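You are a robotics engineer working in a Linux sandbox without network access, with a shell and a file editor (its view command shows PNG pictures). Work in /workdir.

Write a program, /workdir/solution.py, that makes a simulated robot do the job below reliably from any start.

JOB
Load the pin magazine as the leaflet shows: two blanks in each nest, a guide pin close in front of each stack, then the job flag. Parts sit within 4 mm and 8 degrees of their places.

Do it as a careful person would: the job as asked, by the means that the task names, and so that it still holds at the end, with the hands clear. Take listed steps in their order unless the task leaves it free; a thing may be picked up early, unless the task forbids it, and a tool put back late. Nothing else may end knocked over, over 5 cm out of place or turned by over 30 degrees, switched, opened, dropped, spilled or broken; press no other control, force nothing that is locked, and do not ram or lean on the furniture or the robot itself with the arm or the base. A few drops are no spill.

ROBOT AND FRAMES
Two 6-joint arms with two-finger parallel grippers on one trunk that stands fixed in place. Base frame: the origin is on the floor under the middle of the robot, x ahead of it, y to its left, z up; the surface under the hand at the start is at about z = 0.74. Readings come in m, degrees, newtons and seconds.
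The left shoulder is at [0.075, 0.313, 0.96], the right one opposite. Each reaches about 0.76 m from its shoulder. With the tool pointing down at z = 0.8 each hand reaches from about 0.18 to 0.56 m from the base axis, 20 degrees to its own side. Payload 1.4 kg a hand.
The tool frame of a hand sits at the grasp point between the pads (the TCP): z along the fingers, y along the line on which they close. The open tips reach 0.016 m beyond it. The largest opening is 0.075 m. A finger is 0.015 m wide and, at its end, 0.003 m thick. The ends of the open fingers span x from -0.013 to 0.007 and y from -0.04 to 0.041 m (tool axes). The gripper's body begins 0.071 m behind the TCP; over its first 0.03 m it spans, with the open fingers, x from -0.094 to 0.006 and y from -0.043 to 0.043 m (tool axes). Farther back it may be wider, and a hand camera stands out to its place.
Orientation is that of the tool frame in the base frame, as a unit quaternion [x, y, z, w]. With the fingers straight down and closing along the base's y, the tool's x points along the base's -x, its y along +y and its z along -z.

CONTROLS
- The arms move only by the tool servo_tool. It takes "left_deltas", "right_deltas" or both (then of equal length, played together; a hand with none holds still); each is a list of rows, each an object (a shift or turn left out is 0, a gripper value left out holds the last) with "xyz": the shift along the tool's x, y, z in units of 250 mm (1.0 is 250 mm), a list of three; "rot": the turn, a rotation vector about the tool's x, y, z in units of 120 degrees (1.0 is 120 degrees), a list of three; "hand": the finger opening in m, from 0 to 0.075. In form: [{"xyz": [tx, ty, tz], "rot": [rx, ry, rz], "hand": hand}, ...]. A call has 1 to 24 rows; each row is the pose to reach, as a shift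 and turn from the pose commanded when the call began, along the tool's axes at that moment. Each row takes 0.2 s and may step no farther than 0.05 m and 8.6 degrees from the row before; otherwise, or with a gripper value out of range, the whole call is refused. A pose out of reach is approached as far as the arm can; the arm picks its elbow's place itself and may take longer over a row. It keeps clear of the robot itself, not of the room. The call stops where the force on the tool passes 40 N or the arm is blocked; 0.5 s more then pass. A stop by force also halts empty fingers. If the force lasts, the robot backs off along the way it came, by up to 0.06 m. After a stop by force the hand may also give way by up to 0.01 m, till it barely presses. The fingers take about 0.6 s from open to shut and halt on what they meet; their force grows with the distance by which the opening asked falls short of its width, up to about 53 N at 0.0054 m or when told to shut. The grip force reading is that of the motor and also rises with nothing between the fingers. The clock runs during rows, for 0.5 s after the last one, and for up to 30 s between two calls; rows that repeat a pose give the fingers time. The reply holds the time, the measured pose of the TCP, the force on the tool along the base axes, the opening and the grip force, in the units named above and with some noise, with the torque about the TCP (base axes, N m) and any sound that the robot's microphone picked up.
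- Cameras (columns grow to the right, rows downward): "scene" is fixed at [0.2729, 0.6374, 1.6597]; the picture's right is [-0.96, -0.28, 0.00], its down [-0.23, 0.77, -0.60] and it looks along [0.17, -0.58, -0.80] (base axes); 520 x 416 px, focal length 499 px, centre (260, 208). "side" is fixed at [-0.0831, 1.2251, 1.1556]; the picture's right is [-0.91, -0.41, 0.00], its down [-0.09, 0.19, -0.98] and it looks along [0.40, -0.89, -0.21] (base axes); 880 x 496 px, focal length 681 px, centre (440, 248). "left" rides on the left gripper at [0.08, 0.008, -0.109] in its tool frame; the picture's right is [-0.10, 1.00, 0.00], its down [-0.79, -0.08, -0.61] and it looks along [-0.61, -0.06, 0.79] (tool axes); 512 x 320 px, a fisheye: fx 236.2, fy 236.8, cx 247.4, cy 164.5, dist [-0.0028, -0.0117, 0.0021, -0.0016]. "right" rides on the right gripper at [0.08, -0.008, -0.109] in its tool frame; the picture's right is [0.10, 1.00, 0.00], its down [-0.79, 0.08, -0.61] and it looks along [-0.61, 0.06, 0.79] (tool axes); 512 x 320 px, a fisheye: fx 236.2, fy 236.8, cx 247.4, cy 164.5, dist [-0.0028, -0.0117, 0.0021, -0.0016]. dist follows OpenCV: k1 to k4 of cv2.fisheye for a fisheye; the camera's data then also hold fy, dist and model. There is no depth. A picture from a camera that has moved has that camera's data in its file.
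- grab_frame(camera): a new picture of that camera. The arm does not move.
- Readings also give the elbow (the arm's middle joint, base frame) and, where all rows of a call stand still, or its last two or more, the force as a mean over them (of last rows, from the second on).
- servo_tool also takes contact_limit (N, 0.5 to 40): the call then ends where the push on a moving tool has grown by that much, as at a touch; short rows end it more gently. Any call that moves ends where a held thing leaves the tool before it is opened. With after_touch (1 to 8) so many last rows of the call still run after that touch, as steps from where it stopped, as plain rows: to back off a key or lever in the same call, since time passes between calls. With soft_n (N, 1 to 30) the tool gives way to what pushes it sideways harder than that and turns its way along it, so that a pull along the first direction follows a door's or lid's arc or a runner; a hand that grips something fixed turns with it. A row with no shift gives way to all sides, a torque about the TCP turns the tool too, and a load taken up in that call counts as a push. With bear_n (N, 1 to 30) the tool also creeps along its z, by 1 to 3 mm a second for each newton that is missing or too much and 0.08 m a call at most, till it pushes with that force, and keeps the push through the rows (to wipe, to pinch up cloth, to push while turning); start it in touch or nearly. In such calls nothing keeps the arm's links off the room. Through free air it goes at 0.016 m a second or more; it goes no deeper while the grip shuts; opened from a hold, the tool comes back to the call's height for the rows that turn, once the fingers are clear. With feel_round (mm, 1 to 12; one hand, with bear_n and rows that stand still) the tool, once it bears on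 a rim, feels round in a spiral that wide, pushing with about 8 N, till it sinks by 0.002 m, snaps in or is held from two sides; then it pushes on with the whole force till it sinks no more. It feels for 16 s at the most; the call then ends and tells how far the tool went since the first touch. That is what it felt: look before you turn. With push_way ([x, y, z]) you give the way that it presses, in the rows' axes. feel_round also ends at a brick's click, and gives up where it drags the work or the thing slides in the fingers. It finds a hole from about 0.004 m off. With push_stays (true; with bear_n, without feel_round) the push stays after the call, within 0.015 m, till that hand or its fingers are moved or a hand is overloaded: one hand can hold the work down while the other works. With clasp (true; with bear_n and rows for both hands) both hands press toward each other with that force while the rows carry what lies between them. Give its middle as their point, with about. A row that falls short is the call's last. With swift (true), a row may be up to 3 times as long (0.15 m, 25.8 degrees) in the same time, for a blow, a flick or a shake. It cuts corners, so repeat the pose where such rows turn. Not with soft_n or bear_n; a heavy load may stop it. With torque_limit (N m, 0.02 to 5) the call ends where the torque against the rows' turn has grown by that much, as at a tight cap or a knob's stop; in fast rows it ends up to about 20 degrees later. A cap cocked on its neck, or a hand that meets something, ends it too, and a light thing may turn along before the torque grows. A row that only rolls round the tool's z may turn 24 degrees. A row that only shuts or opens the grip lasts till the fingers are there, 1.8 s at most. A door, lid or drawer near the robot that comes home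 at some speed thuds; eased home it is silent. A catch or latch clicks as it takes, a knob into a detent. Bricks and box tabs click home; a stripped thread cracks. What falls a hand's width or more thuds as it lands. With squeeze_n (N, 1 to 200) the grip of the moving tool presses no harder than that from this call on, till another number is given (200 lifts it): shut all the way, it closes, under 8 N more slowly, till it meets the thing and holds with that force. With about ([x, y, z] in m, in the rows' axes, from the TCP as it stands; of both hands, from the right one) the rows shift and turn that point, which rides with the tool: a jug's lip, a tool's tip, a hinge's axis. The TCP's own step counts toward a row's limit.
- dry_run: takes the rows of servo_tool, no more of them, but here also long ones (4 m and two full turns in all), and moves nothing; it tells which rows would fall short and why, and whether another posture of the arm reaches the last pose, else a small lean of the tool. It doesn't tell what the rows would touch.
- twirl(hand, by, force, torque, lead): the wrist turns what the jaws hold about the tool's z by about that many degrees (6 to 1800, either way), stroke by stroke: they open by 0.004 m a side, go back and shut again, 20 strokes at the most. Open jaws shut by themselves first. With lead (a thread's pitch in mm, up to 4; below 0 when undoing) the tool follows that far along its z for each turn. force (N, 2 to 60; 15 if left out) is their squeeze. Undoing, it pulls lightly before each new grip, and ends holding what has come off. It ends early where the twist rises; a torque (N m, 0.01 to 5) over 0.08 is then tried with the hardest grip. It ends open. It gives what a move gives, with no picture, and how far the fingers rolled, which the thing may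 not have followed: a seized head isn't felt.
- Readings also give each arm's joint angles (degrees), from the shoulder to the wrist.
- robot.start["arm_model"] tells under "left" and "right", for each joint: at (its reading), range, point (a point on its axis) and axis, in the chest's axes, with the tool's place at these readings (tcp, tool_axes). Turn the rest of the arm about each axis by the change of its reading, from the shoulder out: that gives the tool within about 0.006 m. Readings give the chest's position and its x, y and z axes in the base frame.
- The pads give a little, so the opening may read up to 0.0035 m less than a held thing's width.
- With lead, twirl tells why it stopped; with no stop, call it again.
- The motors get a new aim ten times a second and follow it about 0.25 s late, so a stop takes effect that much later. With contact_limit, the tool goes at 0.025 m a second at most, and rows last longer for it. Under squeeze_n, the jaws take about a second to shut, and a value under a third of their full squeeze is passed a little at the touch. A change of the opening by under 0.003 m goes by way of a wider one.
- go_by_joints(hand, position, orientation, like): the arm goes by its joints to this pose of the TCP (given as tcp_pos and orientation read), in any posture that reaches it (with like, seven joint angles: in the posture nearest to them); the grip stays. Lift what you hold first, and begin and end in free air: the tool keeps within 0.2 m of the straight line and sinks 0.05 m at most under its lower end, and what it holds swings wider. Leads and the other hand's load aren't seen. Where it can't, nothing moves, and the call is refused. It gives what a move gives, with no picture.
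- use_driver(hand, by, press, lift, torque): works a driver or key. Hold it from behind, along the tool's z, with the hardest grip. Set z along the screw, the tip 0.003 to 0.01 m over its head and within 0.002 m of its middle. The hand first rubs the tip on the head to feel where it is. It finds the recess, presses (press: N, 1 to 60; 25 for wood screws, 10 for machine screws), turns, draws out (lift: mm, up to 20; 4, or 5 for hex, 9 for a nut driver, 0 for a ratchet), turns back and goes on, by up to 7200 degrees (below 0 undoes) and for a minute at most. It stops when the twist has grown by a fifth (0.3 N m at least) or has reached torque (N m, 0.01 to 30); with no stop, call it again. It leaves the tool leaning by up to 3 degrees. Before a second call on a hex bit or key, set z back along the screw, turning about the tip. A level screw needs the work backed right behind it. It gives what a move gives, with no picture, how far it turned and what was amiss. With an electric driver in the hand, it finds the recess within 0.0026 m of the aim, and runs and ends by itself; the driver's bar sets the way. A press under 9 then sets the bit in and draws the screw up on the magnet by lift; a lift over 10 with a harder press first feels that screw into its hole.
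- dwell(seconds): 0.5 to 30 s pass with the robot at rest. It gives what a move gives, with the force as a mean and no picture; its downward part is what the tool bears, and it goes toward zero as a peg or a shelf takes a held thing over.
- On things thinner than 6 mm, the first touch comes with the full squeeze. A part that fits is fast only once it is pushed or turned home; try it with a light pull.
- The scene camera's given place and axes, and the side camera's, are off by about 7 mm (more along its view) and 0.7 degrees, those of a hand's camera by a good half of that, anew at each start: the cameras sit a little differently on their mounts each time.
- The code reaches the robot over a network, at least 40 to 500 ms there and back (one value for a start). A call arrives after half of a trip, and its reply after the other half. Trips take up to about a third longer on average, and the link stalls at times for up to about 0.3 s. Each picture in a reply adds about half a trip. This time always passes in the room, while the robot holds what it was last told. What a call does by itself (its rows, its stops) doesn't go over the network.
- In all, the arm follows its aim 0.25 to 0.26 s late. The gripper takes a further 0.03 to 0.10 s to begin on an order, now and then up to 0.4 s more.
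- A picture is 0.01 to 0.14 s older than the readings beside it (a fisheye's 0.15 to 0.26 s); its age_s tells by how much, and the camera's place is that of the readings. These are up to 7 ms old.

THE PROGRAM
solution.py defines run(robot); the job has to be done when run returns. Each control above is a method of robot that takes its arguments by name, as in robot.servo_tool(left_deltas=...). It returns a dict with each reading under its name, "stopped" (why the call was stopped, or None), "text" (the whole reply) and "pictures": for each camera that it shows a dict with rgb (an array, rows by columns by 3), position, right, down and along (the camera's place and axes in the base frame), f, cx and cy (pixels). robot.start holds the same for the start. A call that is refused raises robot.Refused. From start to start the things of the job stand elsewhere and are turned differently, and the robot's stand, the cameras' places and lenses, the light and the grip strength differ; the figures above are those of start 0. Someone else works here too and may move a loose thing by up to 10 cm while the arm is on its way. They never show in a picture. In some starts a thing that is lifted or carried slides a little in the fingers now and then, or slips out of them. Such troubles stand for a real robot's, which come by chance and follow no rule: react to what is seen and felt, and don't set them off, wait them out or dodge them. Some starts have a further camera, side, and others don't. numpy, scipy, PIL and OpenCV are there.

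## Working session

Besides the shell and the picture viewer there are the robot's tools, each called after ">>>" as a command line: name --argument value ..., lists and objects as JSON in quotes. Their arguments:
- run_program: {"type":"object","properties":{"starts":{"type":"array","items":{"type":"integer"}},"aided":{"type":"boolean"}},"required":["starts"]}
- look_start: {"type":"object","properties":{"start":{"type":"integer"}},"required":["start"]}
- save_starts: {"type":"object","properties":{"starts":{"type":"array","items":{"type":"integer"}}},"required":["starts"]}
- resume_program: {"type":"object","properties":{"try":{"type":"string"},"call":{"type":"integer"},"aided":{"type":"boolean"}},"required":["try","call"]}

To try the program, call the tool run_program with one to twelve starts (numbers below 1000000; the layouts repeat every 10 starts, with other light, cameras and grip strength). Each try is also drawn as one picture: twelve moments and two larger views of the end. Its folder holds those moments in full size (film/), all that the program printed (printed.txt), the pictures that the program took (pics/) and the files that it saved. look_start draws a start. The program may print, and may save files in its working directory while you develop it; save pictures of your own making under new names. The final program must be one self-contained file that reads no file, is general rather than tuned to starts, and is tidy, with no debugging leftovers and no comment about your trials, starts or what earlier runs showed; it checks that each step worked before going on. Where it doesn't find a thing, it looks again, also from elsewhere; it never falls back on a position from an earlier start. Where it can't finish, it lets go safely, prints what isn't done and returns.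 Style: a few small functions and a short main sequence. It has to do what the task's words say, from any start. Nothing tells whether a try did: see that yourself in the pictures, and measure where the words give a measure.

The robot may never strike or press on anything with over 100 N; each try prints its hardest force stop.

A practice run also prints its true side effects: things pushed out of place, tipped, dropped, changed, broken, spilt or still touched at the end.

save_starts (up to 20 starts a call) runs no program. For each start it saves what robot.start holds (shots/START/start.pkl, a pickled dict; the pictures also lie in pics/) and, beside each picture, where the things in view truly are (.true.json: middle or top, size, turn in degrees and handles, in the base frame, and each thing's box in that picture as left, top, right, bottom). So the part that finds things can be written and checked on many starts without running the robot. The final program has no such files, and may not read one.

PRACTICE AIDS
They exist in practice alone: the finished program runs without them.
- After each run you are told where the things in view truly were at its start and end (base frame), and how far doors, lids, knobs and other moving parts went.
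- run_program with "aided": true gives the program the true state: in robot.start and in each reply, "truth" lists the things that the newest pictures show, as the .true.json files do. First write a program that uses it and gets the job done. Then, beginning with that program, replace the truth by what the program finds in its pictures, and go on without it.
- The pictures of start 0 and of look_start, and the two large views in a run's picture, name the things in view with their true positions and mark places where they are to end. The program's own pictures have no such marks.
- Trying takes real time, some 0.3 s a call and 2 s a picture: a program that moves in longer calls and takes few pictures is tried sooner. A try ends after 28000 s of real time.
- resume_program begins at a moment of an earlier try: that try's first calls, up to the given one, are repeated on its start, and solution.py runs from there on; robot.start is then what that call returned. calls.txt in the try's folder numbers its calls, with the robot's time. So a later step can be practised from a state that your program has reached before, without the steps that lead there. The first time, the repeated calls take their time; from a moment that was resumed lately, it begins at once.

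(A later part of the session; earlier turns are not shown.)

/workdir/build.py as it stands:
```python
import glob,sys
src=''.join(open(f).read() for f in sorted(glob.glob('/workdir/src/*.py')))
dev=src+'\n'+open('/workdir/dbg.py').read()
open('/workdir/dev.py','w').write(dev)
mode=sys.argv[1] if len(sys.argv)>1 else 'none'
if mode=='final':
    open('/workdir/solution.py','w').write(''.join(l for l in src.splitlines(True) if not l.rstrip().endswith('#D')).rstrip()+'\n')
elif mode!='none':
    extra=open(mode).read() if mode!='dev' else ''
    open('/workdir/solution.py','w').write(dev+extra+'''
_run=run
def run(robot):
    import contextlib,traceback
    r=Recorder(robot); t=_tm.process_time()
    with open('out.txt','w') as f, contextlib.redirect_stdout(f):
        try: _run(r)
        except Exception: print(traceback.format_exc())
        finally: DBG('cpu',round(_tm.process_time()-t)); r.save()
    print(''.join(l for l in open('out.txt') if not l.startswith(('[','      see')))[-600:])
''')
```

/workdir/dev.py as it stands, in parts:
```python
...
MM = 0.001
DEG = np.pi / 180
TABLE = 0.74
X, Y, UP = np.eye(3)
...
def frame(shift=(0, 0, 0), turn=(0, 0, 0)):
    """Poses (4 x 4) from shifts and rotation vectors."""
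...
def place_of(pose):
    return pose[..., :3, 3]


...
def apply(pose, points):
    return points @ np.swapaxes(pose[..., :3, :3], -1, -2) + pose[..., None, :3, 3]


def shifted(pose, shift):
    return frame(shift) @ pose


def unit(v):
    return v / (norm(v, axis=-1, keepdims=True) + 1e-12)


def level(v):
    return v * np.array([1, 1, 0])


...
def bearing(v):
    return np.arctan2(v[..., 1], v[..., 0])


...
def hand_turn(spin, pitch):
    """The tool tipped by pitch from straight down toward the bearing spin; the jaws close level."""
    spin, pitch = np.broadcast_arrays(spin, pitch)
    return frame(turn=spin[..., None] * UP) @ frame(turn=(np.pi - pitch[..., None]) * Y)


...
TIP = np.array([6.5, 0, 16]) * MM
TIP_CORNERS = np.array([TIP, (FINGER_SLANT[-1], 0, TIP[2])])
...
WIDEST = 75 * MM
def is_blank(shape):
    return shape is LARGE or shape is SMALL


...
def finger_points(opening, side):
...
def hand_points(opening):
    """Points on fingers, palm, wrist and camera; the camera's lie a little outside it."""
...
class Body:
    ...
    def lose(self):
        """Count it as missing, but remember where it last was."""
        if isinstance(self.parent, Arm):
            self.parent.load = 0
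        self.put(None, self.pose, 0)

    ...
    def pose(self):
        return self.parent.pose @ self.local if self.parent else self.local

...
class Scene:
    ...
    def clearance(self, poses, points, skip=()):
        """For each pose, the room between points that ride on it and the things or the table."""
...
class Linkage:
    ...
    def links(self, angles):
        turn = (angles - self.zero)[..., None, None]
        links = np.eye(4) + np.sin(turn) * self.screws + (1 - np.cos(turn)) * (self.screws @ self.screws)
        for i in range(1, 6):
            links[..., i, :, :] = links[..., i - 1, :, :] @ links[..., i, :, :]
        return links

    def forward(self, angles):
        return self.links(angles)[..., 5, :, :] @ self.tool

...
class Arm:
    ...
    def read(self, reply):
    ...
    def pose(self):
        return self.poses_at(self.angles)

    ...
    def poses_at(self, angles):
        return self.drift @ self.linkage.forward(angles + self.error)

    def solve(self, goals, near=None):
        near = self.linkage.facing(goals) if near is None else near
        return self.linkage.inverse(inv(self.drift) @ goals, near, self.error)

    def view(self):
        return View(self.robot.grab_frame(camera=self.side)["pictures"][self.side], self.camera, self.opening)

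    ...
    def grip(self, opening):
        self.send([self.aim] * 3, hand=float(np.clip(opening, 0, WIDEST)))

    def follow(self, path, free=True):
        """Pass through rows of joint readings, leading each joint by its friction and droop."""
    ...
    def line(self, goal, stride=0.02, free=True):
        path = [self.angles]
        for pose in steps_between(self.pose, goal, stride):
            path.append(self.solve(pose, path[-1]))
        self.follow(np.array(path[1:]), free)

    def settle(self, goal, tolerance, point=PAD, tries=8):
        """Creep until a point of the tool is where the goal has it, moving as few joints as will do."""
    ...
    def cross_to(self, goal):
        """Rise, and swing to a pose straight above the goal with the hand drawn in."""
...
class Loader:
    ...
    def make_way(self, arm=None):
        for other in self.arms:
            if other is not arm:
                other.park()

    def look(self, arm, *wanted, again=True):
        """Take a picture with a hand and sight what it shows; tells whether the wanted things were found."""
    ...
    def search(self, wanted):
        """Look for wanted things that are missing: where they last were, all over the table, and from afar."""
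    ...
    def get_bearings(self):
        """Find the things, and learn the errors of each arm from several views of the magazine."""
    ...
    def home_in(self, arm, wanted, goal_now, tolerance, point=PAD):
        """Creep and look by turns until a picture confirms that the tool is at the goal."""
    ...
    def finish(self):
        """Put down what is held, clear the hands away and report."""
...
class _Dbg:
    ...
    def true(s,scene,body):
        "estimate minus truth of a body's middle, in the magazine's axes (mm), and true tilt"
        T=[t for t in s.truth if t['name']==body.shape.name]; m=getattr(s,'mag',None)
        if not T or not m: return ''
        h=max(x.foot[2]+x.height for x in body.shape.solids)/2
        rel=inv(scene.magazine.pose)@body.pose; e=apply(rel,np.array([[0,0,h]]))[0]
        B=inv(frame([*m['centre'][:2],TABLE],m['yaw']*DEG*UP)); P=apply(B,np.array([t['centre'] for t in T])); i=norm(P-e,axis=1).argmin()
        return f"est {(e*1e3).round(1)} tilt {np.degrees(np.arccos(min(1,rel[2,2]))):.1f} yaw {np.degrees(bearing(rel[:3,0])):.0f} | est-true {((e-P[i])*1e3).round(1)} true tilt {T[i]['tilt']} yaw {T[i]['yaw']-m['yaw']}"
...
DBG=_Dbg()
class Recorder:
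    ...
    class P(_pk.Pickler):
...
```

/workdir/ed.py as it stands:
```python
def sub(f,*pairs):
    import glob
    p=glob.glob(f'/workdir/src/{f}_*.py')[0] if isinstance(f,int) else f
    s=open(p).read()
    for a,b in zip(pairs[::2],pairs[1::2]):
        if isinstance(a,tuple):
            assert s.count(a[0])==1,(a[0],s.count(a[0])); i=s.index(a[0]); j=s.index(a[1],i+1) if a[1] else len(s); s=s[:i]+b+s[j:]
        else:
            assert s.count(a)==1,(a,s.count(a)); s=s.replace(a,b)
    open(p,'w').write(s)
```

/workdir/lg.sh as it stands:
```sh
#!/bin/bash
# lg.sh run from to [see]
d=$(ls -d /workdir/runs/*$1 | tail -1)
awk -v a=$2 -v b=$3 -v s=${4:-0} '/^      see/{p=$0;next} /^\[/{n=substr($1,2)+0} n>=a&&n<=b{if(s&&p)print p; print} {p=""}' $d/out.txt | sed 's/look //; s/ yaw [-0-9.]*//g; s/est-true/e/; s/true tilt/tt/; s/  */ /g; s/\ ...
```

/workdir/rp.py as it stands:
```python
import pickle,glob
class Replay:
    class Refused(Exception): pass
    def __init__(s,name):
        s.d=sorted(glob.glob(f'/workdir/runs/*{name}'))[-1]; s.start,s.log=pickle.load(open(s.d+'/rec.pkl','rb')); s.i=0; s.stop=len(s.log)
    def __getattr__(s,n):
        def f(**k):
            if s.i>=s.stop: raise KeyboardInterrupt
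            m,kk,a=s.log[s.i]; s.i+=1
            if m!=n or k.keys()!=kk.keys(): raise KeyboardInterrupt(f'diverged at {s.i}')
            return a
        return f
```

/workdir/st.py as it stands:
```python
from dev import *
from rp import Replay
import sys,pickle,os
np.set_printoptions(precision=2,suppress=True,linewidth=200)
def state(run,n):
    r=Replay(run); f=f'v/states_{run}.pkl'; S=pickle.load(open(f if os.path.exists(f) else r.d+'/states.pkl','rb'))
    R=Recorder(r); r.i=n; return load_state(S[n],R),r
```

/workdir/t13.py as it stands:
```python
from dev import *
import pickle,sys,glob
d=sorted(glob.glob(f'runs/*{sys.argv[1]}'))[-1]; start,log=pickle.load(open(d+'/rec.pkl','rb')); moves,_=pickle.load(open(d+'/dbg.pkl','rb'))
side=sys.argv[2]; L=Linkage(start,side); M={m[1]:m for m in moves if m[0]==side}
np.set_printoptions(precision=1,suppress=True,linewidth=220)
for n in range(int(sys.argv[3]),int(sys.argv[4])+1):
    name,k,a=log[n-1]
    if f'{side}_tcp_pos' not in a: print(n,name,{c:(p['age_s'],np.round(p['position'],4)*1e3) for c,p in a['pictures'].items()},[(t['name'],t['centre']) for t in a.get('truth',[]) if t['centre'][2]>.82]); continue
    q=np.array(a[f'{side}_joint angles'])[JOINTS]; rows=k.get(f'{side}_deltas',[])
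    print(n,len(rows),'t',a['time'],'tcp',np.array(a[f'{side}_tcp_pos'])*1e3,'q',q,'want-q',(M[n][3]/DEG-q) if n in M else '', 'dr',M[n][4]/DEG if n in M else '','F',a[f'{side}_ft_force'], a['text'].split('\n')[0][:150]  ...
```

```bash
cd /workdir && ./lg.sh 016_start24 29 90 0 210 | head -50
```

```text
[29] right F [-3. -4. -1.]
[32] right est [373.3 156.7 16.] tilt 0.0 | e [1. -2. -0.] tt 0 F [-1.5 1.6 0.7]
[35] right est [373.4 156.9 16.] tilt 0.0 | e [1.1 -1.8 -0.] tt 0 F [-4.7 0.3 0.3]
[35] room -2.263943501592508
[36] pressed [-4.5 0.4 3.8] [2.9 -0.1 8.6] [-11.1 90.4 31.1 -8.8 84.4 67.9]
[38] dragged [4.9 -0.1 -3.4] [-45. 6. -5.2] [-11.4 76.3 64.4 -26.7 84. 67.9]
[39] [([0.696, -0.495, 0.756], 0), ([0.789, -0.376, 0.756], 0), ([0.687, -0.419, 0.756], 0)]
[41] FOUND large blank 2.66 est [369.7 149.9 16.] tilt 0.0 | e [1.8 -1.9 -0.] tt 0
[41] right F [3.6 -1.6 -1.3]
[41] AFTER [786.6 -383.8 740.] est [369.7 149.9 16.] tilt 0.0 | e [1.8 -1.9 -0.] tt 0
[46] right est [368.9 149.2 16.] tilt 0.0 | e [1. -2.6 -0.] tt 0 F [-5.6 -0.2 0.4]
[49] right est [368.9 149.2 16.] tilt 0.0 | e [1. -2.5 -0.] tt 0 F [-2.1 0.3 1.6]
[49] room 9.341713538551096
[50] pressed [-6. -0.2 3.2] [6.7 -1.6 18.] [-1.7 87.9 35.9 -10.7 93.3 -68.7]
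[52] dragged [3.6 -0.6 -2.] [-40. 4.1 10.3] [-1.3 74.5 67. -28. 93.3 -68.6]
[53] [([0.696, -0.495, 0.756], 0), ([0.78, -0.375, 0.756], 0), ([0.687, -0.419, 0.756], 0)]
[55] FOUND large blank 2.67 est [365.2 141.1 16.] tilt 0.0 | e [1.1 -2.4 -0.] tt 0
[55] right F [4.3 -1. -2.4]
[55] AFTER [776.9 -382.4 740.] est [365.2 141.1 16.] tilt 0.0 | e [1.1 -2.4 -0.] tt 0
[60] right est [172.3 154.8 16.] tilt 0.0 | e [0.8 -0.9 -0.] tt 0 F [-2.3 -0.8 0.1]
[63] right est [172.3 154.8 16.] tilt 0.0 | e [0.9 -0.9 -0.] tt 0 F [-7.1 -1.5 2.2]
[63] room 0.5158787884612017
[64] pressed [-2.8 -0.2 1.8] [4.6 0.3 10.4] [4.2 73. 56.1 -3.6 84.3 67.7]
[66] dragged [4.3 1. -3.4] [-42.3 -8. -0.7] [3.4 63.6 78.5 -15.9 84.1 67.1]
[67] [([0.717, -0.265, 0.756], 0), ([0.732, -0.188, 0.756], 0)]
[69] FOUND small blank 2.7 est [171.9 161.1 16.] tilt 0.0 | e [0.8 3.3 -0.] tt 0
[69] right F [2.5 -0.3 -1.8]
[69] AFTER [736. -192.2 740.] est [171.9 161.1 16.] tilt 0.0 | e [0.8 3.3 -0.] tt 0
[73] right est [240.5 115.8 16.] tilt 0.0 | e [0.7 -4. -0.] tt 0 F [-4.6 0.6 0.6]
[76] right est [240.8 116.3 16.] tilt 0.0 | e [1.1 -3.5 -0.] tt 0 F [-1.6 0.5 1.8]
[76] room 14.16299159555787
[77] pressed [-5.1 -0.9 2.9] [8.7 0.4 14.4] [2.4 69.4 55.6 2.3 88.3 -0.8]
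[79] dragged [4.3 0.1 -1.] [-43.5 -1.6 -2.3] [2.4 59.9 77.8 -7.8 88.2 -0.7]
[80] [([0.715, -0.265, 0.756], 0), ([0.732, -0.188, 0.756], 0)]
[82] FOUND small blank 2.72 est [241. 118.2 16.] tilt 0.0 | e [1.9 0.3 -0.] tt 0
[82] right F [1.2 0. -1.2]
[82] AFTER [716.7 -270.8 740.] est [241. 118.2 16.] tilt 0.0 | e [1.9 0.3 -0.] tt 0
Not done: the lower blank of nest 1, the lower blank of nest 4, the lower blank of nest 2, the lower blank of nest 3, the upper blank of nest 1, the upper blank of nest 4, the upper blank of nest 2, the upper b
[84] cpu 16
```

View /workdir/runs/016_start24/film.png

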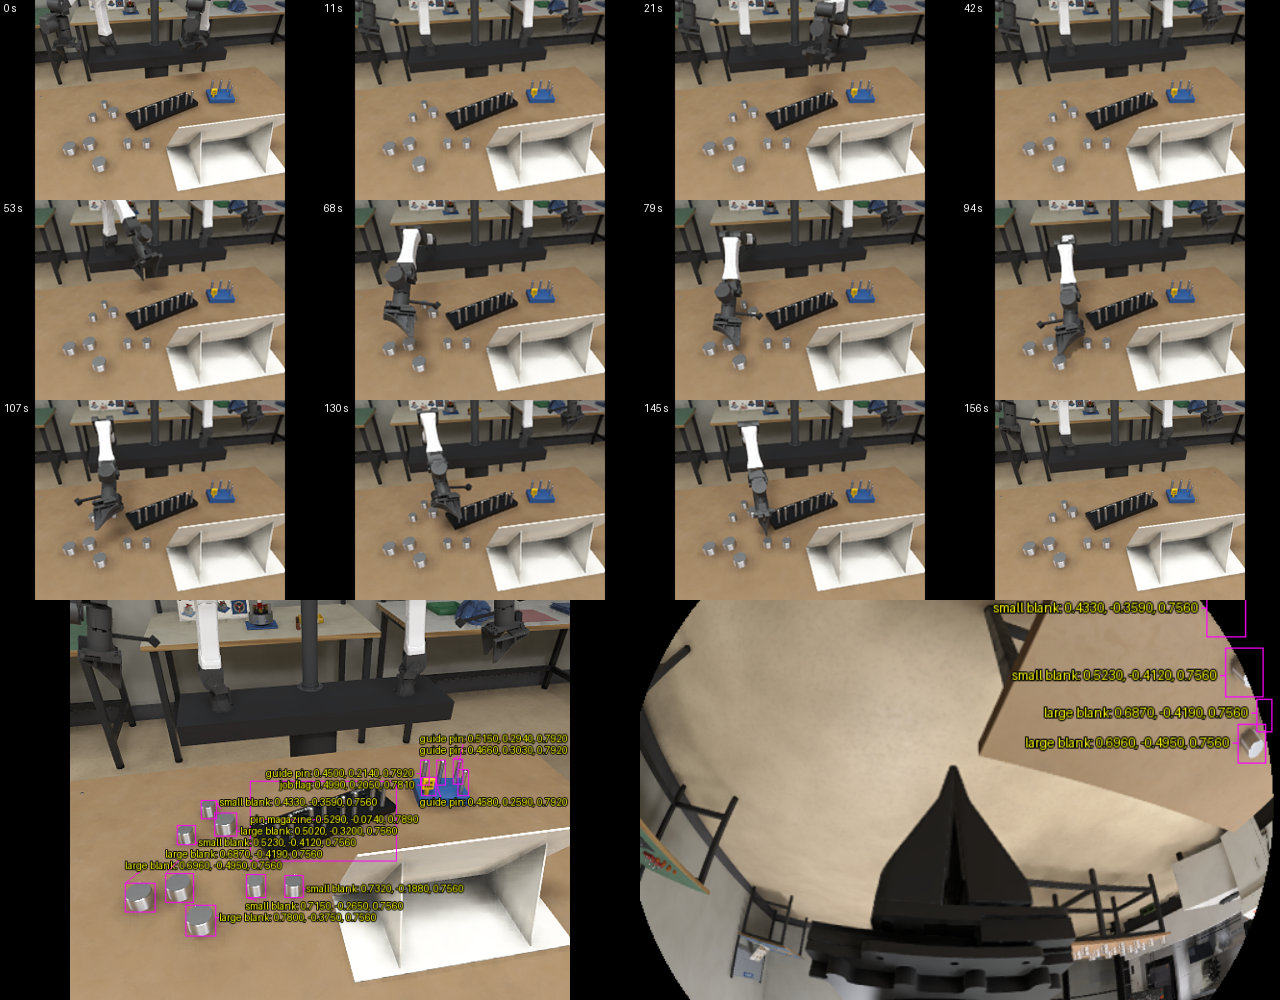

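```bash
cd /workdir && cat > x3.py <<'E'
def run(robot):
    L=Loader(robot); L.get_bearings(); arm=L.arms[1]; sc=L.scene
    far=sorted([b for b in sc.bodies if is_blank(b.shape)],key=lambda b:-b.pose[0,3])
    L.make_way(arm)
    for part,pitch,roll,press,past in ((far[0],67,-70,4,0),(far[0],65,-70,7,0),(far[2],50,0,4,6),(far[2],50,-70,7,6)):
        way=unit(level(place_of(part.pose))-arm.linkage.base)
        turn=hand_turn(bearing(way),pitch*DEG)@frame(turn=roll*DEG*UP)
        pts=apply(turn,np.vstack([finger_points(0,1),finger_points(0,-1)])); pts=pts[norm(pts,axis=1)<.025]; low=pts[pts[:,2].argmin()]
        goal=lambda h: shifted(turn,place_of(part.pose)+(32+h)*MM*UP+past*MM*way-low)
        try:
            arm.cross_to(goal(0)); arm.grip(0); L.look(arm,part)
            arm.line(goal(15)); L.home_in(arm,[part],lambda:goal(8),2*MM)
            g=goal(0); path=shifted(g,np.outer(np.linspace(0,-.022,8),way)); room=sc.clearance(path,hand_points(0),[part]).min()/MM; DBG('room',room)
            if room>3:
                arm.line(g,.004,free=False); arm.load=-press; arm.line(g,.004,free=False); DBG('pressed',arm.force,place_of(arm.pose-g)/MM,arm.angles/DEG)
                arm.view()
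                arm.follow(arm.solve(path,arm.angles),False); DBG('dragged',arm.force,place_of(arm.pose-g)/MM,arm.angles/DEG)
                arm.view(); DBG([(t['centre'],t['tilt']) for t in DBG.truth if t['name']==part.shape.name and t['centre'][0]>.66])
            arm.load=0
            arm.line(shifted(arm.pose,.05*UP),.01); part.lose(); L.look(arm); L.search(sc.things)
            DBG('AFTER',place_of(part.pose)*1e3,DBG.true(sc,part))
        except Setback as e: DBG('SETBACK',e)
    L.finish()
E
python build.py x3.py
```

```text
(no output)
```

>>> run_program --starts '[24]' --aided true

```text
start 24: the program ran to its end; ended at 238 s after 168 calls; force stops 0; side effects: none; picture: runs/017_start24/film.png
truly, at the start (base frame, m): pin magazine middle [0.531, -0.073, 0.789], turned -72.0 degrees; large blank middle [0.506, -0.316, 0.756], turned -86.0 degrees; large blank middle [0.696, -0.495, 0.756], turned -178.0 degrees; small blank middle [0.433, -0.359, 0.756], turned -63.0 degrees; small blank middle [0.717, -0.265, 0.756], turned -21.0 degrees; small blank middle [0.732, -0.188, 0.756], turned -44.0 degrees; small blank middle [0.523, -0.412, 0.756], turned -21.0 degrees; large blank middle [0.797, -0.378, 0.756], turned 13.0 degrees; large blank middle [0.687, -0.419, 0.756], turned 16.0 degrees; guide pin middle [0.466, 0.303, 0.792], turned -100.0 degrees; guide pin middle [0.458, 0.259, 0.792], turned -100.0 degrees; guide pin middle [0.45, 0.214, 0.792], turned -100.0 degrees; guide pin middle [0.515, 0.294, 0.792], turned -100.0 degrees; job flag middle [0.499, 0.205, 0.781], turned -100.0 degrees; pin rack middle [0.482, 0.254, 0.753], turned -100.0 degrees
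truly, at the end (base frame, m): pin magazine middle [0.531, -0.073, 0.789], turned -72.0 degrees; large blank middle [0.506, -0.316, 0.756], turned -86.0 degrees; large blank middle [0.696, -0.495, 0.756], turned -178.0 degrees; small blank middle [0.433, -0.359, 0.756], turned -63.0 degrees; small blank middle [0.763, -0.261, 0.756], turned -18.0 degrees; small blank middle [0.732, -0.188, 0.756], turned -44.0 degrees; small blank middle [0.523, -0.412, 0.756], turned -21.0 degrees; large blank middle [0.793, -0.377, 0.756], turned 13.0 degrees; large blank middle [0.687, -0.419, 0.756], turned 16.0 degrees; guide pin middle [0.466, 0.303, 0.792], turned -100.0 degrees; guide pin middle [0.458, 0.259, 0.792], turned -100.0 degrees; guide pin middle [0.45, 0.214, 0.792], turned -100.0 degrees; guide pin middle [0.515, 0.294, 0.792], turned -100.0 degrees; job flag middle [0.499, 0.205, 0.781], turned -100.0 degrees
Not done: the lower blank of nest 1, the lower blank of nest 4, the lower blank of nest 2, the lower blank of nest 3, the upper blank of nest 1, the upper blank of nest 4, the upper blank of nest 2, the upper blank of nest 3, the guide pin of nest 1, the guide pin of nest 4, the guide pin of nest 2, the guide pin of nest 3, the job flag.
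```

```bash
cd /workdir && ./lg.sh 017_start24 29 99 0 170 | grep -v -E "FOUND|right (est|F)" | head -50
```

```text
[36] room 2.8756692020147403
[38] AFTER [794.6 -385.1 740.] est [373. 156.9 16.] tilt 0.0 | e [0.8 -1.8 -0.] tt 0
[79] room 6.727145686245756
[81] REPLY {'stopped': 'stopped in row 5 (right hand): the arm was blocked (hand on something outside); the commanded pose is now the measured one', 'stopped in row 5 (ri
[81] SETBACK the right arm stopped: stopped in row 5 (right hand): the arm was blocked (hand on something outside); the commanded pose is now the measured one
```

```bash
cd /workdir && ./lg.sh 017_start24 38 170 1 190 | grep -v -E "FOUND" | head -50; python t13.py 017_start24 right 44 52 | cut -c1-200;  python t13.py 017_start24 right 78 83 | cut -c1-200
```

```text
 see la1.00/0.7/43 sm1.00/0.3/40 sm1.00/0.1/14 la0.94/0.6/83
[38] right F [4.5 -0.2 -2.4]
[38] AFTER [794.6 -385.1 740.] est [373. 156.9 16.] tilt 0.0 | e [0.8 -1.8 -0.] tt 0
 see la0.96/0.8/67 sm0.98/1.3/48 sm0.97/0.5/39
[42] right est [372.9 156.9 16.] tilt 0.0 | e [0.6 -1.8 -0.] tt 0 F [-4.5 0.6 0.6]
 see (5.6) (4.1) (6.6) (6.5) (5.4) (6.4) (6.7) (5.8) la0.96/1.1/81 la1.00/0.9/55
[52] right est [373.2 157. 16.] tilt 0.0 | e [0.9 -1.8 -0.] tt 0 F [-1.8 0.2 2.7]
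 see (6.8) (4.3) (6.7) (6.1) (6.8) (6.2) (5.9) (5.6) la0.96/0.4/80 la1.00/0.3/55
[61] right est [373.2 157.1 16.] tilt 0.0 | e [0.6 -2.6 -0.] tt 0 F [1.4 -0.9 0.4]
 see (6.6) (5.5) (6.0) (5.6) (6.4) (5.9) (6.4) (5.9) la0.95/0.4/80 la1.00/0.3/55
[70] right est [373.2 157.1 16.] tilt 0.0 | e [0.9 -1.6 -0.] tt 0 F [0.3 1.1 0.7]
 see (6.7) (6.1) (6.6) (4.3) (6.6) (6.6) (6.1) (6.7) la0.96/0.1/80 la1.00/0.3/55
[79] right est [373.2 157.1 16.] tilt 0.0 | e [0.9 -1.6 -0.] tt 0 F [2.1 0.8 0.7]
[79] room 6.727145686245756
[81] REPLY {'stopped': 'stopped in row 5 (right hand): the arm was blocked (hand on something outside); the commanded pose is now the measured one', 'stopped in row 5 (right hand)': 'the arm
[81] SETBACK the right arm stopped: stopped in row 5 (right hand): the arm was blocked (hand on something outside); the commanded pose is now the measured one
 see ma0.95/0.8/65 sm1.00/0.6/59 sm0.94/0.4/50 la0.95/0.6/55 la!0.38/1.1/53 la0.87/1.2/54 la0.94/0.4/16
[86] right est [240.5 116. 16.] tilt 0.0 | e [0.4 -1.6 -0.] tt 0 F [-5.1 -1. 0.1]
 see (19.4) (16.8) (15.5) (15.4) (15.7) (15.6) (15.6) (15.6) ma0.92/0.6/77 sm!0.51/2.3/67 sm0.89/2.4/61 sm0.97/1.1/61 la0.90/0.5/61 la0.97/0.9/58
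[96] right est [242.6 126.2 16.] tilt 0.0 | e [1. -2.5 -0.] tt 0 F [-4.7 -0.2 2.8]
 see (24.9) (16.7) (16.5) (16.5) (16.5) (15.7) (15.8) (17.4) ma0.98/0.6/50 sm!0.42/2.5/64 sm0.85/2.7/60 sm0.85/0.6/65 la0.94/0.5/63 la0.86/0.3/50
[105] right est [244.8 137.7 16.] tilt 0.0 | e [0.2 -3.6 -0.] tt 0 F [-6.4 -0.2 1.2]
 see (28.1) (19.4) (19.3) (19.4) (19.5) (19.2) (19.1) (19.1) ma1.00/0.6/23 sm!0.51/2.4/61 sm!0.58/2.2/57 sm0.94/1.6/67 la0.86/1.0/65 la0.90/0.6/41
[114] right est [244.8 137.7 16.] tilt 0.0 | e [-1.6 -15.7 -0.] tt 0 F [-6.6 0. 1.7]
 see ma1.00/0.2/23 sm!0.60/2.4/62 sm0.96/2.8/54 sm0.96/1.3/67 la0.88/0.8/65 la0.98/1.2/41
[115] right est [246.9 149.3 16.] tilt 0.0 | e [0.5 -4.1 -0.] tt 0 F [-6.6 0. 1.7]
 see (30.0) (37.8) (37.4) (39.6) (39.5) (38.7) (39.1) (38.8) ma0.97/0.9/33 sm!0.60/0.4/30 sm0.89/1.2/28 sm0.89/1.3/70 la0.87/0.3/67 la0.95/0.3/44
[124] right est [248.3 154.8 16.] tilt 0.0 | e [0.9 -4.5 -0.] tt 0 F [-0.2 -0.4 4.4]
[124] SETBACK the right hand stays 36 mm off its goal
 see ma0.84/1.1/90 sm0.95/2.2/59 sm0.92/0.6/51
[128] right est [249. 157.3 16.] tilt 0.0 | e [1.6 -2.1 -0.] tt 0 F [0.8 0.3 0.2]
 see (29.0) (37.0) (31.9) (37.4) (37.3) (36.3) (36.1) (32.3) ma0.97/0.8/29 sm!0.68/3.1/68 sm0.98/1.1/66 la0.96/0.7/24
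[138] right est [251.2 161.1 16.] tilt 0.0 | e [1.7 -1.8 -0.] tt 0 F [-1.1 0.2 1.2]
 see (39.1) (41.2) (40.3) (40.8) (40.7) (39.9) (40.4) (39.0) ma0.92/1.7/24 sm0.99/1.7/67 la1.00/0.7/25
[147] right est [251.3 161.2 16.] tilt 0.0 | e [1.7 -1.6 -0.] tt 0 F [-4.2 0.6 4.]
 see (38.9) (38.1) (39.3) (38.3) (39.3) (37.6) (38.9) (37.6) ma1.00/0.6/22 sm0.88/0.8/67 la0.92/0.3/24
[156] right est [251.3 161.3 16.] tilt 0.0 | e [1.7 -1.6 -0.] tt 0 F [-2. 0.8 3.3]
 see (37.4) (37.5) (37.4) (37.8) (37.7) (37.5) (38.0) (37.6) ma0.90/0.8/20 sm0.87/0.7/61 la0.97/1.4/31
[165] right est [251.3 161.4 16.] tilt 0.0 | e [0.8 -1.2 -0.] tt 0 F [-0.8 1.8 4.9]
[165] SETBACK the right hand stays 29 mm off its goal
Not done: the lower blank of nest 1, the lower blank of nest 4, the lower blank of nest 2, the lower blank of nest 3, the upper blank of nest 1, the upper blank of nest 4, the upper blank of
[168] cpu 16
44 3 t 86.5 tcp [ 790.8 -374.8  779.3] q [ -2.   89.6  27.7   0.2  93.1 -68.7] want-q [-0.  -0.4  1.3 -0.8 -0.1  0. ] dr [-0.1  0.2 -0.6  0.2 -0.  -0. ] F [-1.9, 0.2, 1.5] time: 86.5
45 3 t 87.7 tcp [ 789.2 -374.2  776.1] q [ -1.9  89.2  28.9  -0.2  93.  -68.4] want-q [-0.   0.4  0.1  0.4 -0.  -0.1] dr [-0.1  0.1  0.  -0.1 -0.1 -0. ] F [-4.1, -0.5, 1.3] time: 87.7
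46 3 t 88.9 tcp [ 789.1 -374.8  776.3] q [ -2.   89.   29.5  -0.8  93.  -68.9] want-q [ 0.1  0.2 -0.5  0.6 -0.   0.3] dr [-0.1  0.2  0.1  0.  -0.1 -0.1] F [-2.0, -0.3, 0.4] time: 88.9
47 3 t 90.0 tcp [ 790.1 -374.7  777.5] q [ -1.9  89.3  28.6  -0.5  93.1 -68.6] want-q [-0.1 -0.3  0.4 -0.3 -0.1  0.1] dr [-0.1  0.3 -0.1  0.3 -0.1  0.1] F [-2.1, -0.7, -0.2] time: 90.0
48 3 t 91.2 tcp [ 789.7 -374.5  775.9] q [ -2.   89.5  28.1   0.3  92.8 -68.6] want-q [ 0.1 -0.2  0.9 -0.3  0.2 -0. ] dr [-0.1  0.2  0.   0.2 -0.1  0.1] F [-3.5, 0.0, 0.6] time: 91.2
49 3 t 92.3 tcp [ 788.9 -375.5  776. ] q [ -2.   89.   29.2  -0.3  93.  -68.6] want-q [ 0.   0.6 -0.2  0.5 -0.  -0. ] dr [-0.1  0.1  0.5  0.1 -0.   0.1] F [-1.0, 1.2, 0.7] time: 92.3
50 3 t 93.5 tcp [ 789.6 -375.7  777.1] q [ -2.1  89.5  28.    0.5  92.9 -68.6] want-q [ 0.1 -0.4  1.  -0.9  0.1 -0. ] dr [-0.1  0.3  0.4  0.3 -0.   0.1] F [2.6, 0.1, -0.8] time: 93.5
51 3 t 94.7 tcp [ 788.9 -375.4  775.9] q [ -2.   88.9  29.7  -1.   93.  -68.6] want-q [-0.1  0.6 -0.7  1.5 -0.1  0.1] dr [-0.   0.1  0.9 -0.  -0.   0.1] F [-1.8, 0.2, 2.7] time: 94.7
52 grab_frame {'right': (0.192, array([ 675.5, -442.4,  809.1]))} []
78 3 t 123.3 tcp [ 789.  -375.8  776.2] q [ -2.1  88.8  29.8  -1.   92.9 -68.6] want-q [ 0.   0.4 -0.8  0.5 -0.  -0. ] dr [-0.   0.2  0.7  0.6 -0.1  0.2] F [2.1, 0.8, 0.7] time: 123.3
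79 grab_frame {'right': (0.211, array([ 675.8, -442.8,  809.6]))} []
80 4 t 125.0 tcp [ 791.6 -375.9  775.6] q [ -2.3  89.5  29.4  -2.4  92.  -68.9] want-q [ 0.   0.3 -0.4 -0.4 -0.1 -0.1] dr [-0.   0.4  0.3  0.8 -0.1  0.2] F [-0.8, 0.2, 2.2] time: 125.0
81 5 t 127.1 tcp [ 795.2 -375.   776.8] q [ -2.2  90.9  27.4  -3.2  92.1 -69.3] want-q  dr  F [3.8, 0.0, -2.3] time: 127.1
82 9 t 129.6 tcp [ 744.1 -372.2  760. ] q [ -2.2  81.8  35.5  17.   91.6 -67.9] want-q [  0.1  -5.4  -2.7 -11.    0.5  -1.4] dr [-0.   4.   2.6  9.2 -0.9  1.7] F [-4.1, 0.1, -0.8] time: 129.6
83 0 t 130.4 tcp [ 753.  -371.2  778.2] q [ -2.1  80.8  35.   15.9  91.6 -67.9] want-q  dr  F [-1.4, -0.2, -1.2] time: 130.4
```

```bash
cd /workdir && cat > x3.py <<'E'
def run(robot):
    L=Loader(robot); L.get_bearings(); arm=L.arms[1]; sc=L.scene
    far=sorted([b for b in sc.bodies if is_blank(b.shape)],key=lambda b:-b.pose[0,3])
    L.make_way(arm)
    for part,pitch,roll,press,past,bear in ((far[0],67,-70,3.5,0,0),(far[0],67,-70,4,0,1),(far[0],67,-70,7,2,1),(far[2],52,0,3.5,6,0),(far[2],52,0,4,6,1)):
        way=unit(level(place_of(part.pose))-arm.linkage.base)
        turn=hand_turn(bearing(way),pitch*DEG)@frame(turn=roll*DEG*UP)
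        pts=apply(turn,np.vstack([finger_points(0,1),finger_points(0,-1)])); pts=pts[norm(pts,axis=1)<.025]; low=pts[pts[:,2].argmin()]
        goal=lambda h: shifted(turn,place_of(part.pose)+(32+h)*MM*UP+past*MM*way-low)
        tr=lambda: [(t['centre'],t['tilt']) for t in DBG.truth if t['name']==part.shape.name and norm(t['centre'][:2]-part.pose[:2,3])<.05]
        try:
            arm.cross_to(goal(0)); arm.grip(0); L.look(arm,part)
            arm.line(goal(15)); L.look(arm,part); arm.settle(goal(8),3*MM,tries=3); DBG('before',tr())
            g=goal(0); path=shifted(g,np.outer(np.linspace(0,-.022,8),way)); room=sc.clearance(path,hand_points(0),[part]).min()/MM; DBG('room',room)
            if room>0:
                arm.line(g,.004,free=False)
                if bear:
                    R=arm.pose[:3,:3].T
                    rows=[{'xyz':(R@(-s*way)/.25).tolist()} for s in np.r_[[0]*14,np.linspace(0,.022,10)]]
                    rep=robot.servo_tool(right_deltas=rows,bear_n=bear and press,push_way=(-R@UP).tolist()); arm.read(rep); DBG(rep['text'][:0],[l for l in rep['text'].split('\n') if not l.startswith(('left','right','chest','time'))])
                    arm.aim=arm.linkage.forward(arm.angles); arm.was_stopped=True
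                else:
                    for arm.load in np.linspace(-1,-press,3): arm.follow(arm.solve(path[:1],arm.angles),False)
                    DBG('pressed',arm.force,place_of(arm.pose-g)/MM,arm.angles/DEG)
                    arm.follow(arm.solve(path,arm.angles),False)
                DBG('dragged',arm.force,place_of(arm.pose-g)/MM,arm.angles/DEG)
                arm.view(); DBG(tr())
        except (Setback,robot.Refused) as e: DBG('SETBACK',e)
        arm.load=0
        arm.line(shifted(arm.pose,.05*UP),.01,free=False); DBG('up',place_of(arm.pose-g)/MM); part.lose(); L.look(arm); L.search(sc.things)
        DBG('AFTER',tr())
    L.finish()
E
python build.py x3.py
```

```text
(no output)
```

>>> run_program --starts '[24]' --aided true

```text
start 24: the program ran to its end; ended at 187 s after 104 calls; force stops 0; side effects: none; picture: runs/018_start24/film.png
truly, at the start (base frame, m): pin magazine middle [0.531, -0.073, 0.789], turned -72.0 degrees; large blank middle [0.506, -0.316, 0.756], turned -86.0 degrees; large blank middle [0.696, -0.495, 0.756], turned -178.0 degrees; small blank middle [0.433, -0.359, 0.756], turned -63.0 degrees; small blank middle [0.717, -0.265, 0.756], turned -21.0 degrees; small blank middle [0.732, -0.188, 0.756], turned -44.0 degrees; small blank middle [0.523, -0.412, 0.756], turned -21.0 degrees; large blank middle [0.797, -0.378, 0.756], turned 13.0 degrees; large blank middle [0.687, -0.419, 0.756], turned 16.0 degrees; guide pin middle [0.466, 0.303, 0.792], turned -100.0 degrees; guide pin middle [0.458, 0.259, 0.792], turned -100.0 degrees; guide pin middle [0.45, 0.214, 0.792], turned -100.0 degrees; guide pin middle [0.515, 0.294, 0.792], turned -100.0 degrees; job flag middle [0.499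, 0.205, 0.781], turned -100.0 degrees; pin rack middle [0.482, 0.254, 0.753], turned -100.0 degrees
truly, at the end (base frame, m): pin magazine middle [0.531, -0.073, 0.789], turned -72.0 degrees; large blank middle [0.506, -0.316, 0.756], turned -86.0 degrees; large blank middle [0.696, -0.495, 0.756], turned -178.0 degrees; small blank middle [0.433, -0.359, 0.756], turned -63.0 degrees; small blank middle [0.675, -0.267, 0.756], turned -20.0 degrees; small blank middle [0.732, -0.188, 0.756], turned -44.0 degrees; small blank middle [0.523, -0.412, 0.756], turned -21.0 degrees; large blank middle [0.79, -0.378, 0.756], turned 13.0 degrees; large blank middle [0.687, -0.419, 0.756], turned 16.0 degrees; guide pin middle [0.466, 0.303, 0.792], turned -100.0 degrees; guide pin middle [0.458, 0.259, 0.792], turned -100.0 degrees; guide pin middle [0.45, 0.214, 0.792], turned -100.0 degrees; guide pin middle [0.515, 0.294, 0.792], turned -100.0 degrees; job flag middle [0.499, 0.205, 0.781], turned -100.0 degrees
Not done: the lower blank of nest 1, the lower blank of nest 4, the lower blank of nest 2, the lower blank of nest 3, the upper blank of nest 1, the upper blank of nest 4, the upper blank of nest 2, the upper blank of nest 3, the guide pin of nest 1, the guide pin of nest 4, the guide pin of nest 2, the guide pin of nest 3, the job flag.
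```

```bash
cd /workdir && ./lg.sh 018_start24 29 199 0 230 | grep -v -E "FOUND|right (est|F)|Not done" | head -50
```

```text
[36] before [([0.797, -0.378, 0.756], 0)]
[36] room 3.0274377473346807
[40] pressed [-4.8 1.1 4.9] [-1. 0.3 -2.4] [-2.1 89.3 31.5 -5.5 92.7 -68.7]
[41] dragged [5.3 0.3 0.8] [-22. 0.6 -1.3] [-1.9 80. 51.8 -17.5 92.7 -68.6]
[42] [([0.794, -0.378, 0.756], 0)]
[43] up [-21.2 0.2 44.]
[44] AFTER [([0.794, -0.378, 0.756], 0)]
[51] before [([0.794, -0.378, 0.756], 0)]
[51] room 5.235074205646372
[53] []
[53] dragged [4. 0.5 1.7] [-2.3 0.3 -4.3] [-2.1 87.4 45.1 -27. 92.4 -69.5]
[54] [([0.795, -0.378, 0.756], 0)]
[55] up [-10.7 0.4 -0.5]
[60] AFTER [([0.791, -0.378, 0.756], 0)]
[66] before [([0.791, -0.378, 0.756], 0)]
[66] room 5.7120384247631115
[68] []
[68] dragged [6.6 -1. 2.] [1.2 -0.2 -5.4] [-1.8 89.4 42.9 -28.5 93.1 -69.1]
[69] [([0.794, -0.378, 0.756], 0)]
[70] up [-5.1 0.3 -1.8]
[71] AFTER [([0.793, -0.378, 0.756], 0)]
[80] before [([0.717, -0.265, 0.756], 0)]
[80] room 10.973920603672815
[84] pressed [-0.8 -0.4 4.7] [-0.7 -0.1 -1.2] [2.4 68.3 56.2 5.2 88.3 -0.6]
[85] dragged [3.9 0. 1.5] [-21.5 -0.6 -0.6] [2.4 62.5 68.2 -1.3 88.2 -0.6]
[86] [([0.717, -0.265, 0.756], 0)]
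[87] up [-23.9 -0.5 41.9]
[88] AFTER [([0.717, -0.265, 0.756], 0)]
[95] before [([0.717, -0.265, 0.756], 0)]
[95] room 11.236073241605865
[97] []
[97] dragged [7.8 0.2 2.4] [13.3 0.5 -4.4] [2.3 68.5 64.4 -13.2 88.3 -0.4]
[98] [([0.719, -0.265, 0.759], 11)]
[99] up [-4.8 -0.3 -0.8]
[100] AFTER [([0.7, -0.266, 0.756], 0)]
[104] cpu 20
```

```bash
cd /workdir && export OMP_NUM_THREADS=1 OPENBLAS_NUM_THREADS=1 && cat > t25.py <<'E'
from st import *
for run,n,a,b in (('015_start24',166,157,205),('015_start34',187,140,187)):
    L,r=state(run,n); arm=L.arms[1]
    for i in range(a,b,1):
        name,k,rep=r.log[i-1]
        if name!='servo_tool' or (i>a+9 and i%3): continue
        arm.read(rep); P=arm.pose; H=apply(P,hand_points(arm.opening)); c=apply(P,TIP_CORNERS)
        print(i,f"pitch {np.arccos(-P[2,2])/DEG:.1f} tip z {(c[:,2].min()-TABLE)*1e3:.1f} r {norm(level(c-place_of(arm.stand.pose)),axis=1).max()*1e3:.0f} low {(H[:,2].min()-TABLE)*1e3:.1f} lens {(arm.camera.pose[2,3]-TABLE)*1e3:.1f} el {arm.angles[2]/DEG:.0f}",arm.force)
E
python t25.py
```

```text
157 pitch 61.7 tip z 52.7 r 735 low 30.6 lens 49.6 el 32 [-3.7  1.4  0.1]
159 pitch 61.8 tip z 50.6 r 737 low 28.1 lens 47.1 el 29 [-4.2  0.   1.2]
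160 pitch 61.8 tip z 46.8 r 737 low 24.4 lens 43.4 el 29 [-5.   1.   0.9]
161 pitch 62.6 tip z 32.5 r 739 low 7.5 lens 26.8 el 28 [0.1 0.2 1.1]
162 pitch 60.9 tip z 16.4 r 733 low -3.4 lens 15.3 el 30 [-1.5  0.2  1.2]
163 pitch 61.7 tip z 22.8 r 737 low 0.4 lens 19.6 el 27 [-0.5 -0.3 -0.5]
165 pitch 62.6 tip z 26.5 r 740 low 1.5 lens 21.0 el 27 [-1.1  0.2  0.5]
166 pitch 62.6 tip z 25.7 r 740 low 0.8 lens 20.3 el 27 [-0.4  0.3 -0.4]
168 pitch 64.2 tip z 150.5 r 736 low 121.0 lens 140.9 el 29 [-0.1 -0.6 -1.3]
171 pitch 62.9 tip z 62.1 r 742 low 36.3 lens 55.7 el 26 [ 1.6 -0.3  1.9]
174 pitch 61.9 tip z 46.3 r 736 low 23.5 lens 42.7 el 31 [-1.4  0.6  1.5]
177 pitch 62.1 tip z 24.4 r 736 low 1.0 lens 20.3 el 31 [1.7 0.1 0.6]
180 pitch 61.6 tip z 17.1 r 735 low -5.0 lens 14.1 el 29 [-6.5  0.4  6.2]
183 pitch 61.3 tip z 16.0 r 735 low -5.1 lens 13.8 el 29 [-3.2 -0.3  8.5]
186 pitch 60.9 tip z 15.1 r 735 low -4.9 lens 14.0 el 26 [-0.6  0.6  7.6]
189 pitch 60.8 tip z 13.6 r 734 low -6.0 lens 12.8 el 28 [ 0.  -0.2 12.5]
192 pitch 60.8 tip z 13.9 r 734 low -5.9 lens 13.0 el 28 [ 0.7 -0.4 11.5]
195 pitch 61.0 tip z 14.5 r 734 low -5.6 lens 13.2 el 29 [-4.7  0.2 11.3]
198 pitch 61.2 tip z 15.4 r 734 low -5.3 lens 13.6 el 29 [-2.9  0.7 10.5]
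201 pitch 60.8 tip z 14.1 r 734 low -5.7 lens 13.1 el 28 [ 0.1  1.8 11.9]
204 pitch 60.8 tip z 13.8 r 734 low -5.9 lens 12.9 el 28 [-2.8  0.6 12.4]
141 pitch 61.9 tip z 55.3 r 739 low 32.5 lens 51.8 el 27 [-1.4  0.9  0.6]
143 pitch 60.1 tip z 29.5 r 732 low 12.0 lens 30.5 el 30 [-3.3  0.9  1.2]
144 pitch 58.9 tip z 27.3 r 730 low 13.2 lens 31.2 el 28 [-1.9 -0.1 -1.2]
145 pitch 57.9 tip z 23.5 r 726 low 12.3 lens 30.0 el 29 [-7.5  2.   1.4]
146 pitch 59.0 tip z 27.9 r 730 low 13.5 lens 31.6 el 29 [ 4.5  0.  -1.6]
147 pitch 58.5 tip z 22.2 r 727 low 9.1 lens 27.1 el 31 [0.3 0.4 0.7]
148 pitch 59.6 tip z 30.4 r 732 low 14.2 lens 32.6 el 28 [-1.2  0.5 -0.8]
149 pitch 58.1 tip z 23.5 r 726 low 11.8 lens 29.5 el 30 [0.9 0.6 0. ]
150 pitch 60.1 tip z 30.6 r 732 low 13.0 lens 31.6 el 31 [ 2.7 -1.2 -2.2]
153 pitch 61.9 tip z 20.6 r 738 low -2.2 lens 17.2 el 27 [ 0.9 -0.1 -0.1]
156 pitch 60.4 tip z 14.3 r 733 low -4.1 lens 14.7 el 28 [-1.3  0.   2.5]
159 pitch 60.2 tip z 13.8 r 733 low -4.1 lens 14.5 el 28 [ 1.7 -0.1  3.1]
162 pitch 60.2 tip z 13.8 r 732 low -4.0 lens 14.6 el 29 [2.3 0.1 2. ]
165 pitch 59.6 tip z 12.4 r 731 low -3.6 lens 14.7 el 28 [-0.5  0.6  0.6]
168 pitch 61.0 tip z 16.8 r 733 low -3.2 lens 15.7 el 31 [-2.   0.7  0.7]
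171 pitch 61.6 tip z 20.1 r 736 low -1.8 lens 17.4 el 29 [-1.4 -0.2 -0.7]
174 pitch 60.4 tip z 16.5 r 733 low -1.9 lens 16.8 el 28 [-2.7 -0.1  1.2]
177 pitch 60.5 tip z 16.9 r 734 low -1.9 lens 16.9 el 28 [-0.5  0.3  0.6]
180 pitch 60.6 tip z 16.1 r 734 low -3.0 lens 15.8 el 29 [-1.3 -0.3 -0.3]
183 pitch 60.2 tip z 13.8 r 732 low -4.0 lens 14.6 el 29 [-1.5  0.   3.4]
186 pitch 59.7 tip z 12.3 r 731 low -4.2 lens 14.3 el 29 [0.9 0.2 3. ]
```

```bash
cd /workdir && export OMP_NUM_THREADS=1 OPENBLAS_NUM_THREADS=1 && python - <<'E'
from ed import sub
sub(3,"            steps = np.linalg.pinv(choices) @ gap\n","            steps = self.linkage.limited(self.angles + np.linalg.pinv(choices) @ gap) - self.angles\n",
"            self.follow(np.clip(self.angles + steps[cost.argmin()], self.linkage.low, self.linkage.high)[None])\n","            self.follow(self.angles + steps[[cost.argmin()]])\n",
"            angles = np.clip(angles + step, self.low, self.high)\n","            angles = self.limited(angles + step)\n",
"    def facing(self, goals):",'''    def limited(self, angles):
        return np.clip(angles, self.low, self.high)

    def facing(self, goals):''')
E
python build.py none; cat > t24.py <<'E'
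from st import *
L,r=state('015_start24',152); arm=L.arms[1]; K=arm.linkage
base=level(place_of(arm.stand.pose))
from scipy.optimize import fsolve
for h in (14,20):
 for roll in (35,45,60,75):
  o=[]
  for pitch in (66,70,74,78,82):
    def g(x):
        P=arm.poses_at(np.array([-5.7,x[0],30,x[1],90,roll])*DEG); c=apply(P,TIP+np.outer([1,-1],Y)*WIDEST/2); return P,c[c[:,2].argmin()]
    def f(x):
        P,c=g(x); return [(c[2]-TABLE-h*MM)*100,(np.arccos(-P[2,2])/DEG-pitch)*.1]
    x=fsolve(f,[85,5]); P,c=g(x); H=hand_points(WIDEST); H=H[H[:,2]<-.02]
    o.append(f"p{pitch}: {norm(level(c)-base)*1e3:.0f} (low {(apply(P,H)[:,2].min()-TABLE)*1e3:.0f} wr {(apply(K.links(np.array([-5.7,x[0],30,x[1],90,roll])*DEG),K.points[:,None])[3,0,2]-TABLE)*1e3:.0f})")
  print(h,roll,*o)
E
python t24.py
```

```text
14 35 p66: 737 (low 4 wr 175) p70: 746 (low -7 wr 160) p74: 754 (low -17 wr 145) p78: 759 (low -28 wr 128) p82: 764 (low -38 wr 111)
14 45 p66: 737 (low 16 wr 175) p70: 746 (low 5 wr 160) p74: 754 (low -5 wr 144) p78: 760 (low -15 wr 128) p82: 764 (low -25 wr 111)
14 60 p66: 739 (low 21 wr 170) p70: 748 (low 16 wr 155) p74: 755 (low 11 wr 140) p78: 761 (low 5 wr 123) p82: 764 (low -2 wr 106)
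14 75 p66: 743 (low 19 wr 163) p70: 751 (low 14 wr 147) p74: 757 (low 9 wr 131) p78: 762 (low 4 wr 115) p82: 764 (low -2 wr 98)
20 35 p66: 737 (low 10 wr 181) p70: 747 (low -1 wr 166) p74: 754 (low -11 wr 151) p78: 761 (low -22 wr 134) p82: 765 (low -32 wr 117)
20 45 p66: 738 (low 22 wr 181) p70: 747 (low 11 wr 166) p74: 755 (low 1 wr 150) p78: 761 (low -9 wr 134) p82: 765 (low -19 wr 117)
20 60 p66: 740 (low 27 wr 176) p70: 749 (low 22 wr 161) p74: 756 (low 17 wr 146) p78: 762 (low 11 wr 129) p82: 765 (low 4 wr 112)
20 75 p66: 744 (low 25 wr 169) p70: 752 (low 20 wr 153) p74: 758 (low 15 wr 137) p78: 763 (low 10 wr 121) p82: 766 (low 4 wr 104)
```

```bash
cd /workdir && cat > x3.py <<'E'
def run(robot):
    L=Loader(robot); L.get_bearings(); arm=L.arms[1]; sc=L.scene
    far=sorted([b for b in sc.bodies if is_blank(b.shape)],key=lambda b:-b.pose[0,3])
    L.make_way(arm)
    for part,pitch,past,ratio in ((far[0],77,11,1),(far[0],77,18,1),(far[0],74,22,1.5),(far[1],66,22,1),(far[1],66,30,1.5)):
        way=unit(level(place_of(part.pose))-arm.linkage.base); R=part.shape.solids[0].half[0]
        def plan(sign):
            turn=hand_turn(bearing(way),pitch*DEG)@frame(turn=sign*90*DEG*UP); inward=turn[:3,0]
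            c=apply(turn,TIP+np.outer([1,-1],Y)*WIDEST/2); low=c[c[:,2].argmin()]
            at=lambda a,b,h: shifted(turn,place_of(part.pose)+h*MM*UP+(past-b)*MM*way+(a*MM-R)*inward-low)
            return np.array([at(-7,0,45),at(-7,0,20),at(0,0,20),at(2*past/ratio,2*past,20)])
        rooms={s:sc.clearance(plan(s),hand_points(WIDEST),[part]).min()/MM for s in (1,-1)}; sign=max(rooms,key=rooms.get); DBG('room',rooms)
        if rooms[sign]<3: continue
        tr=lambda: [(t['centre'],t['tilt'],t['yaw']) for t in DBG.truth if t['name']==part.shape.name and norm(t['centre'][:2]-part.pose[:2,3])<.06]
        try:
            arm.cross_to(plan(sign)[0]); arm.grip(WIDEST); L.look(arm,part)
            arm.line(plan(sign)[0]); L.look(arm,part); DBG('before',tr()); P=plan(sign)
            for p in P[1:]:
                arm.line(p,.004); DBG('at',place_of(arm.pose-p)/MM,arm.force,arm.angles/DEG)
            arm.view(); DBG(tr())
        except (Setback,robot.Refused) as e: DBG('SETBACK',e)
        arm.line(shifted(arm.pose,.04*UP-.015*way),.01); part.lose(); L.look(arm); L.search(sc.things)
        DBG('AFTER',tr())
    L.finish()
E
python build.py x3.py
```

```text
(no output)
```

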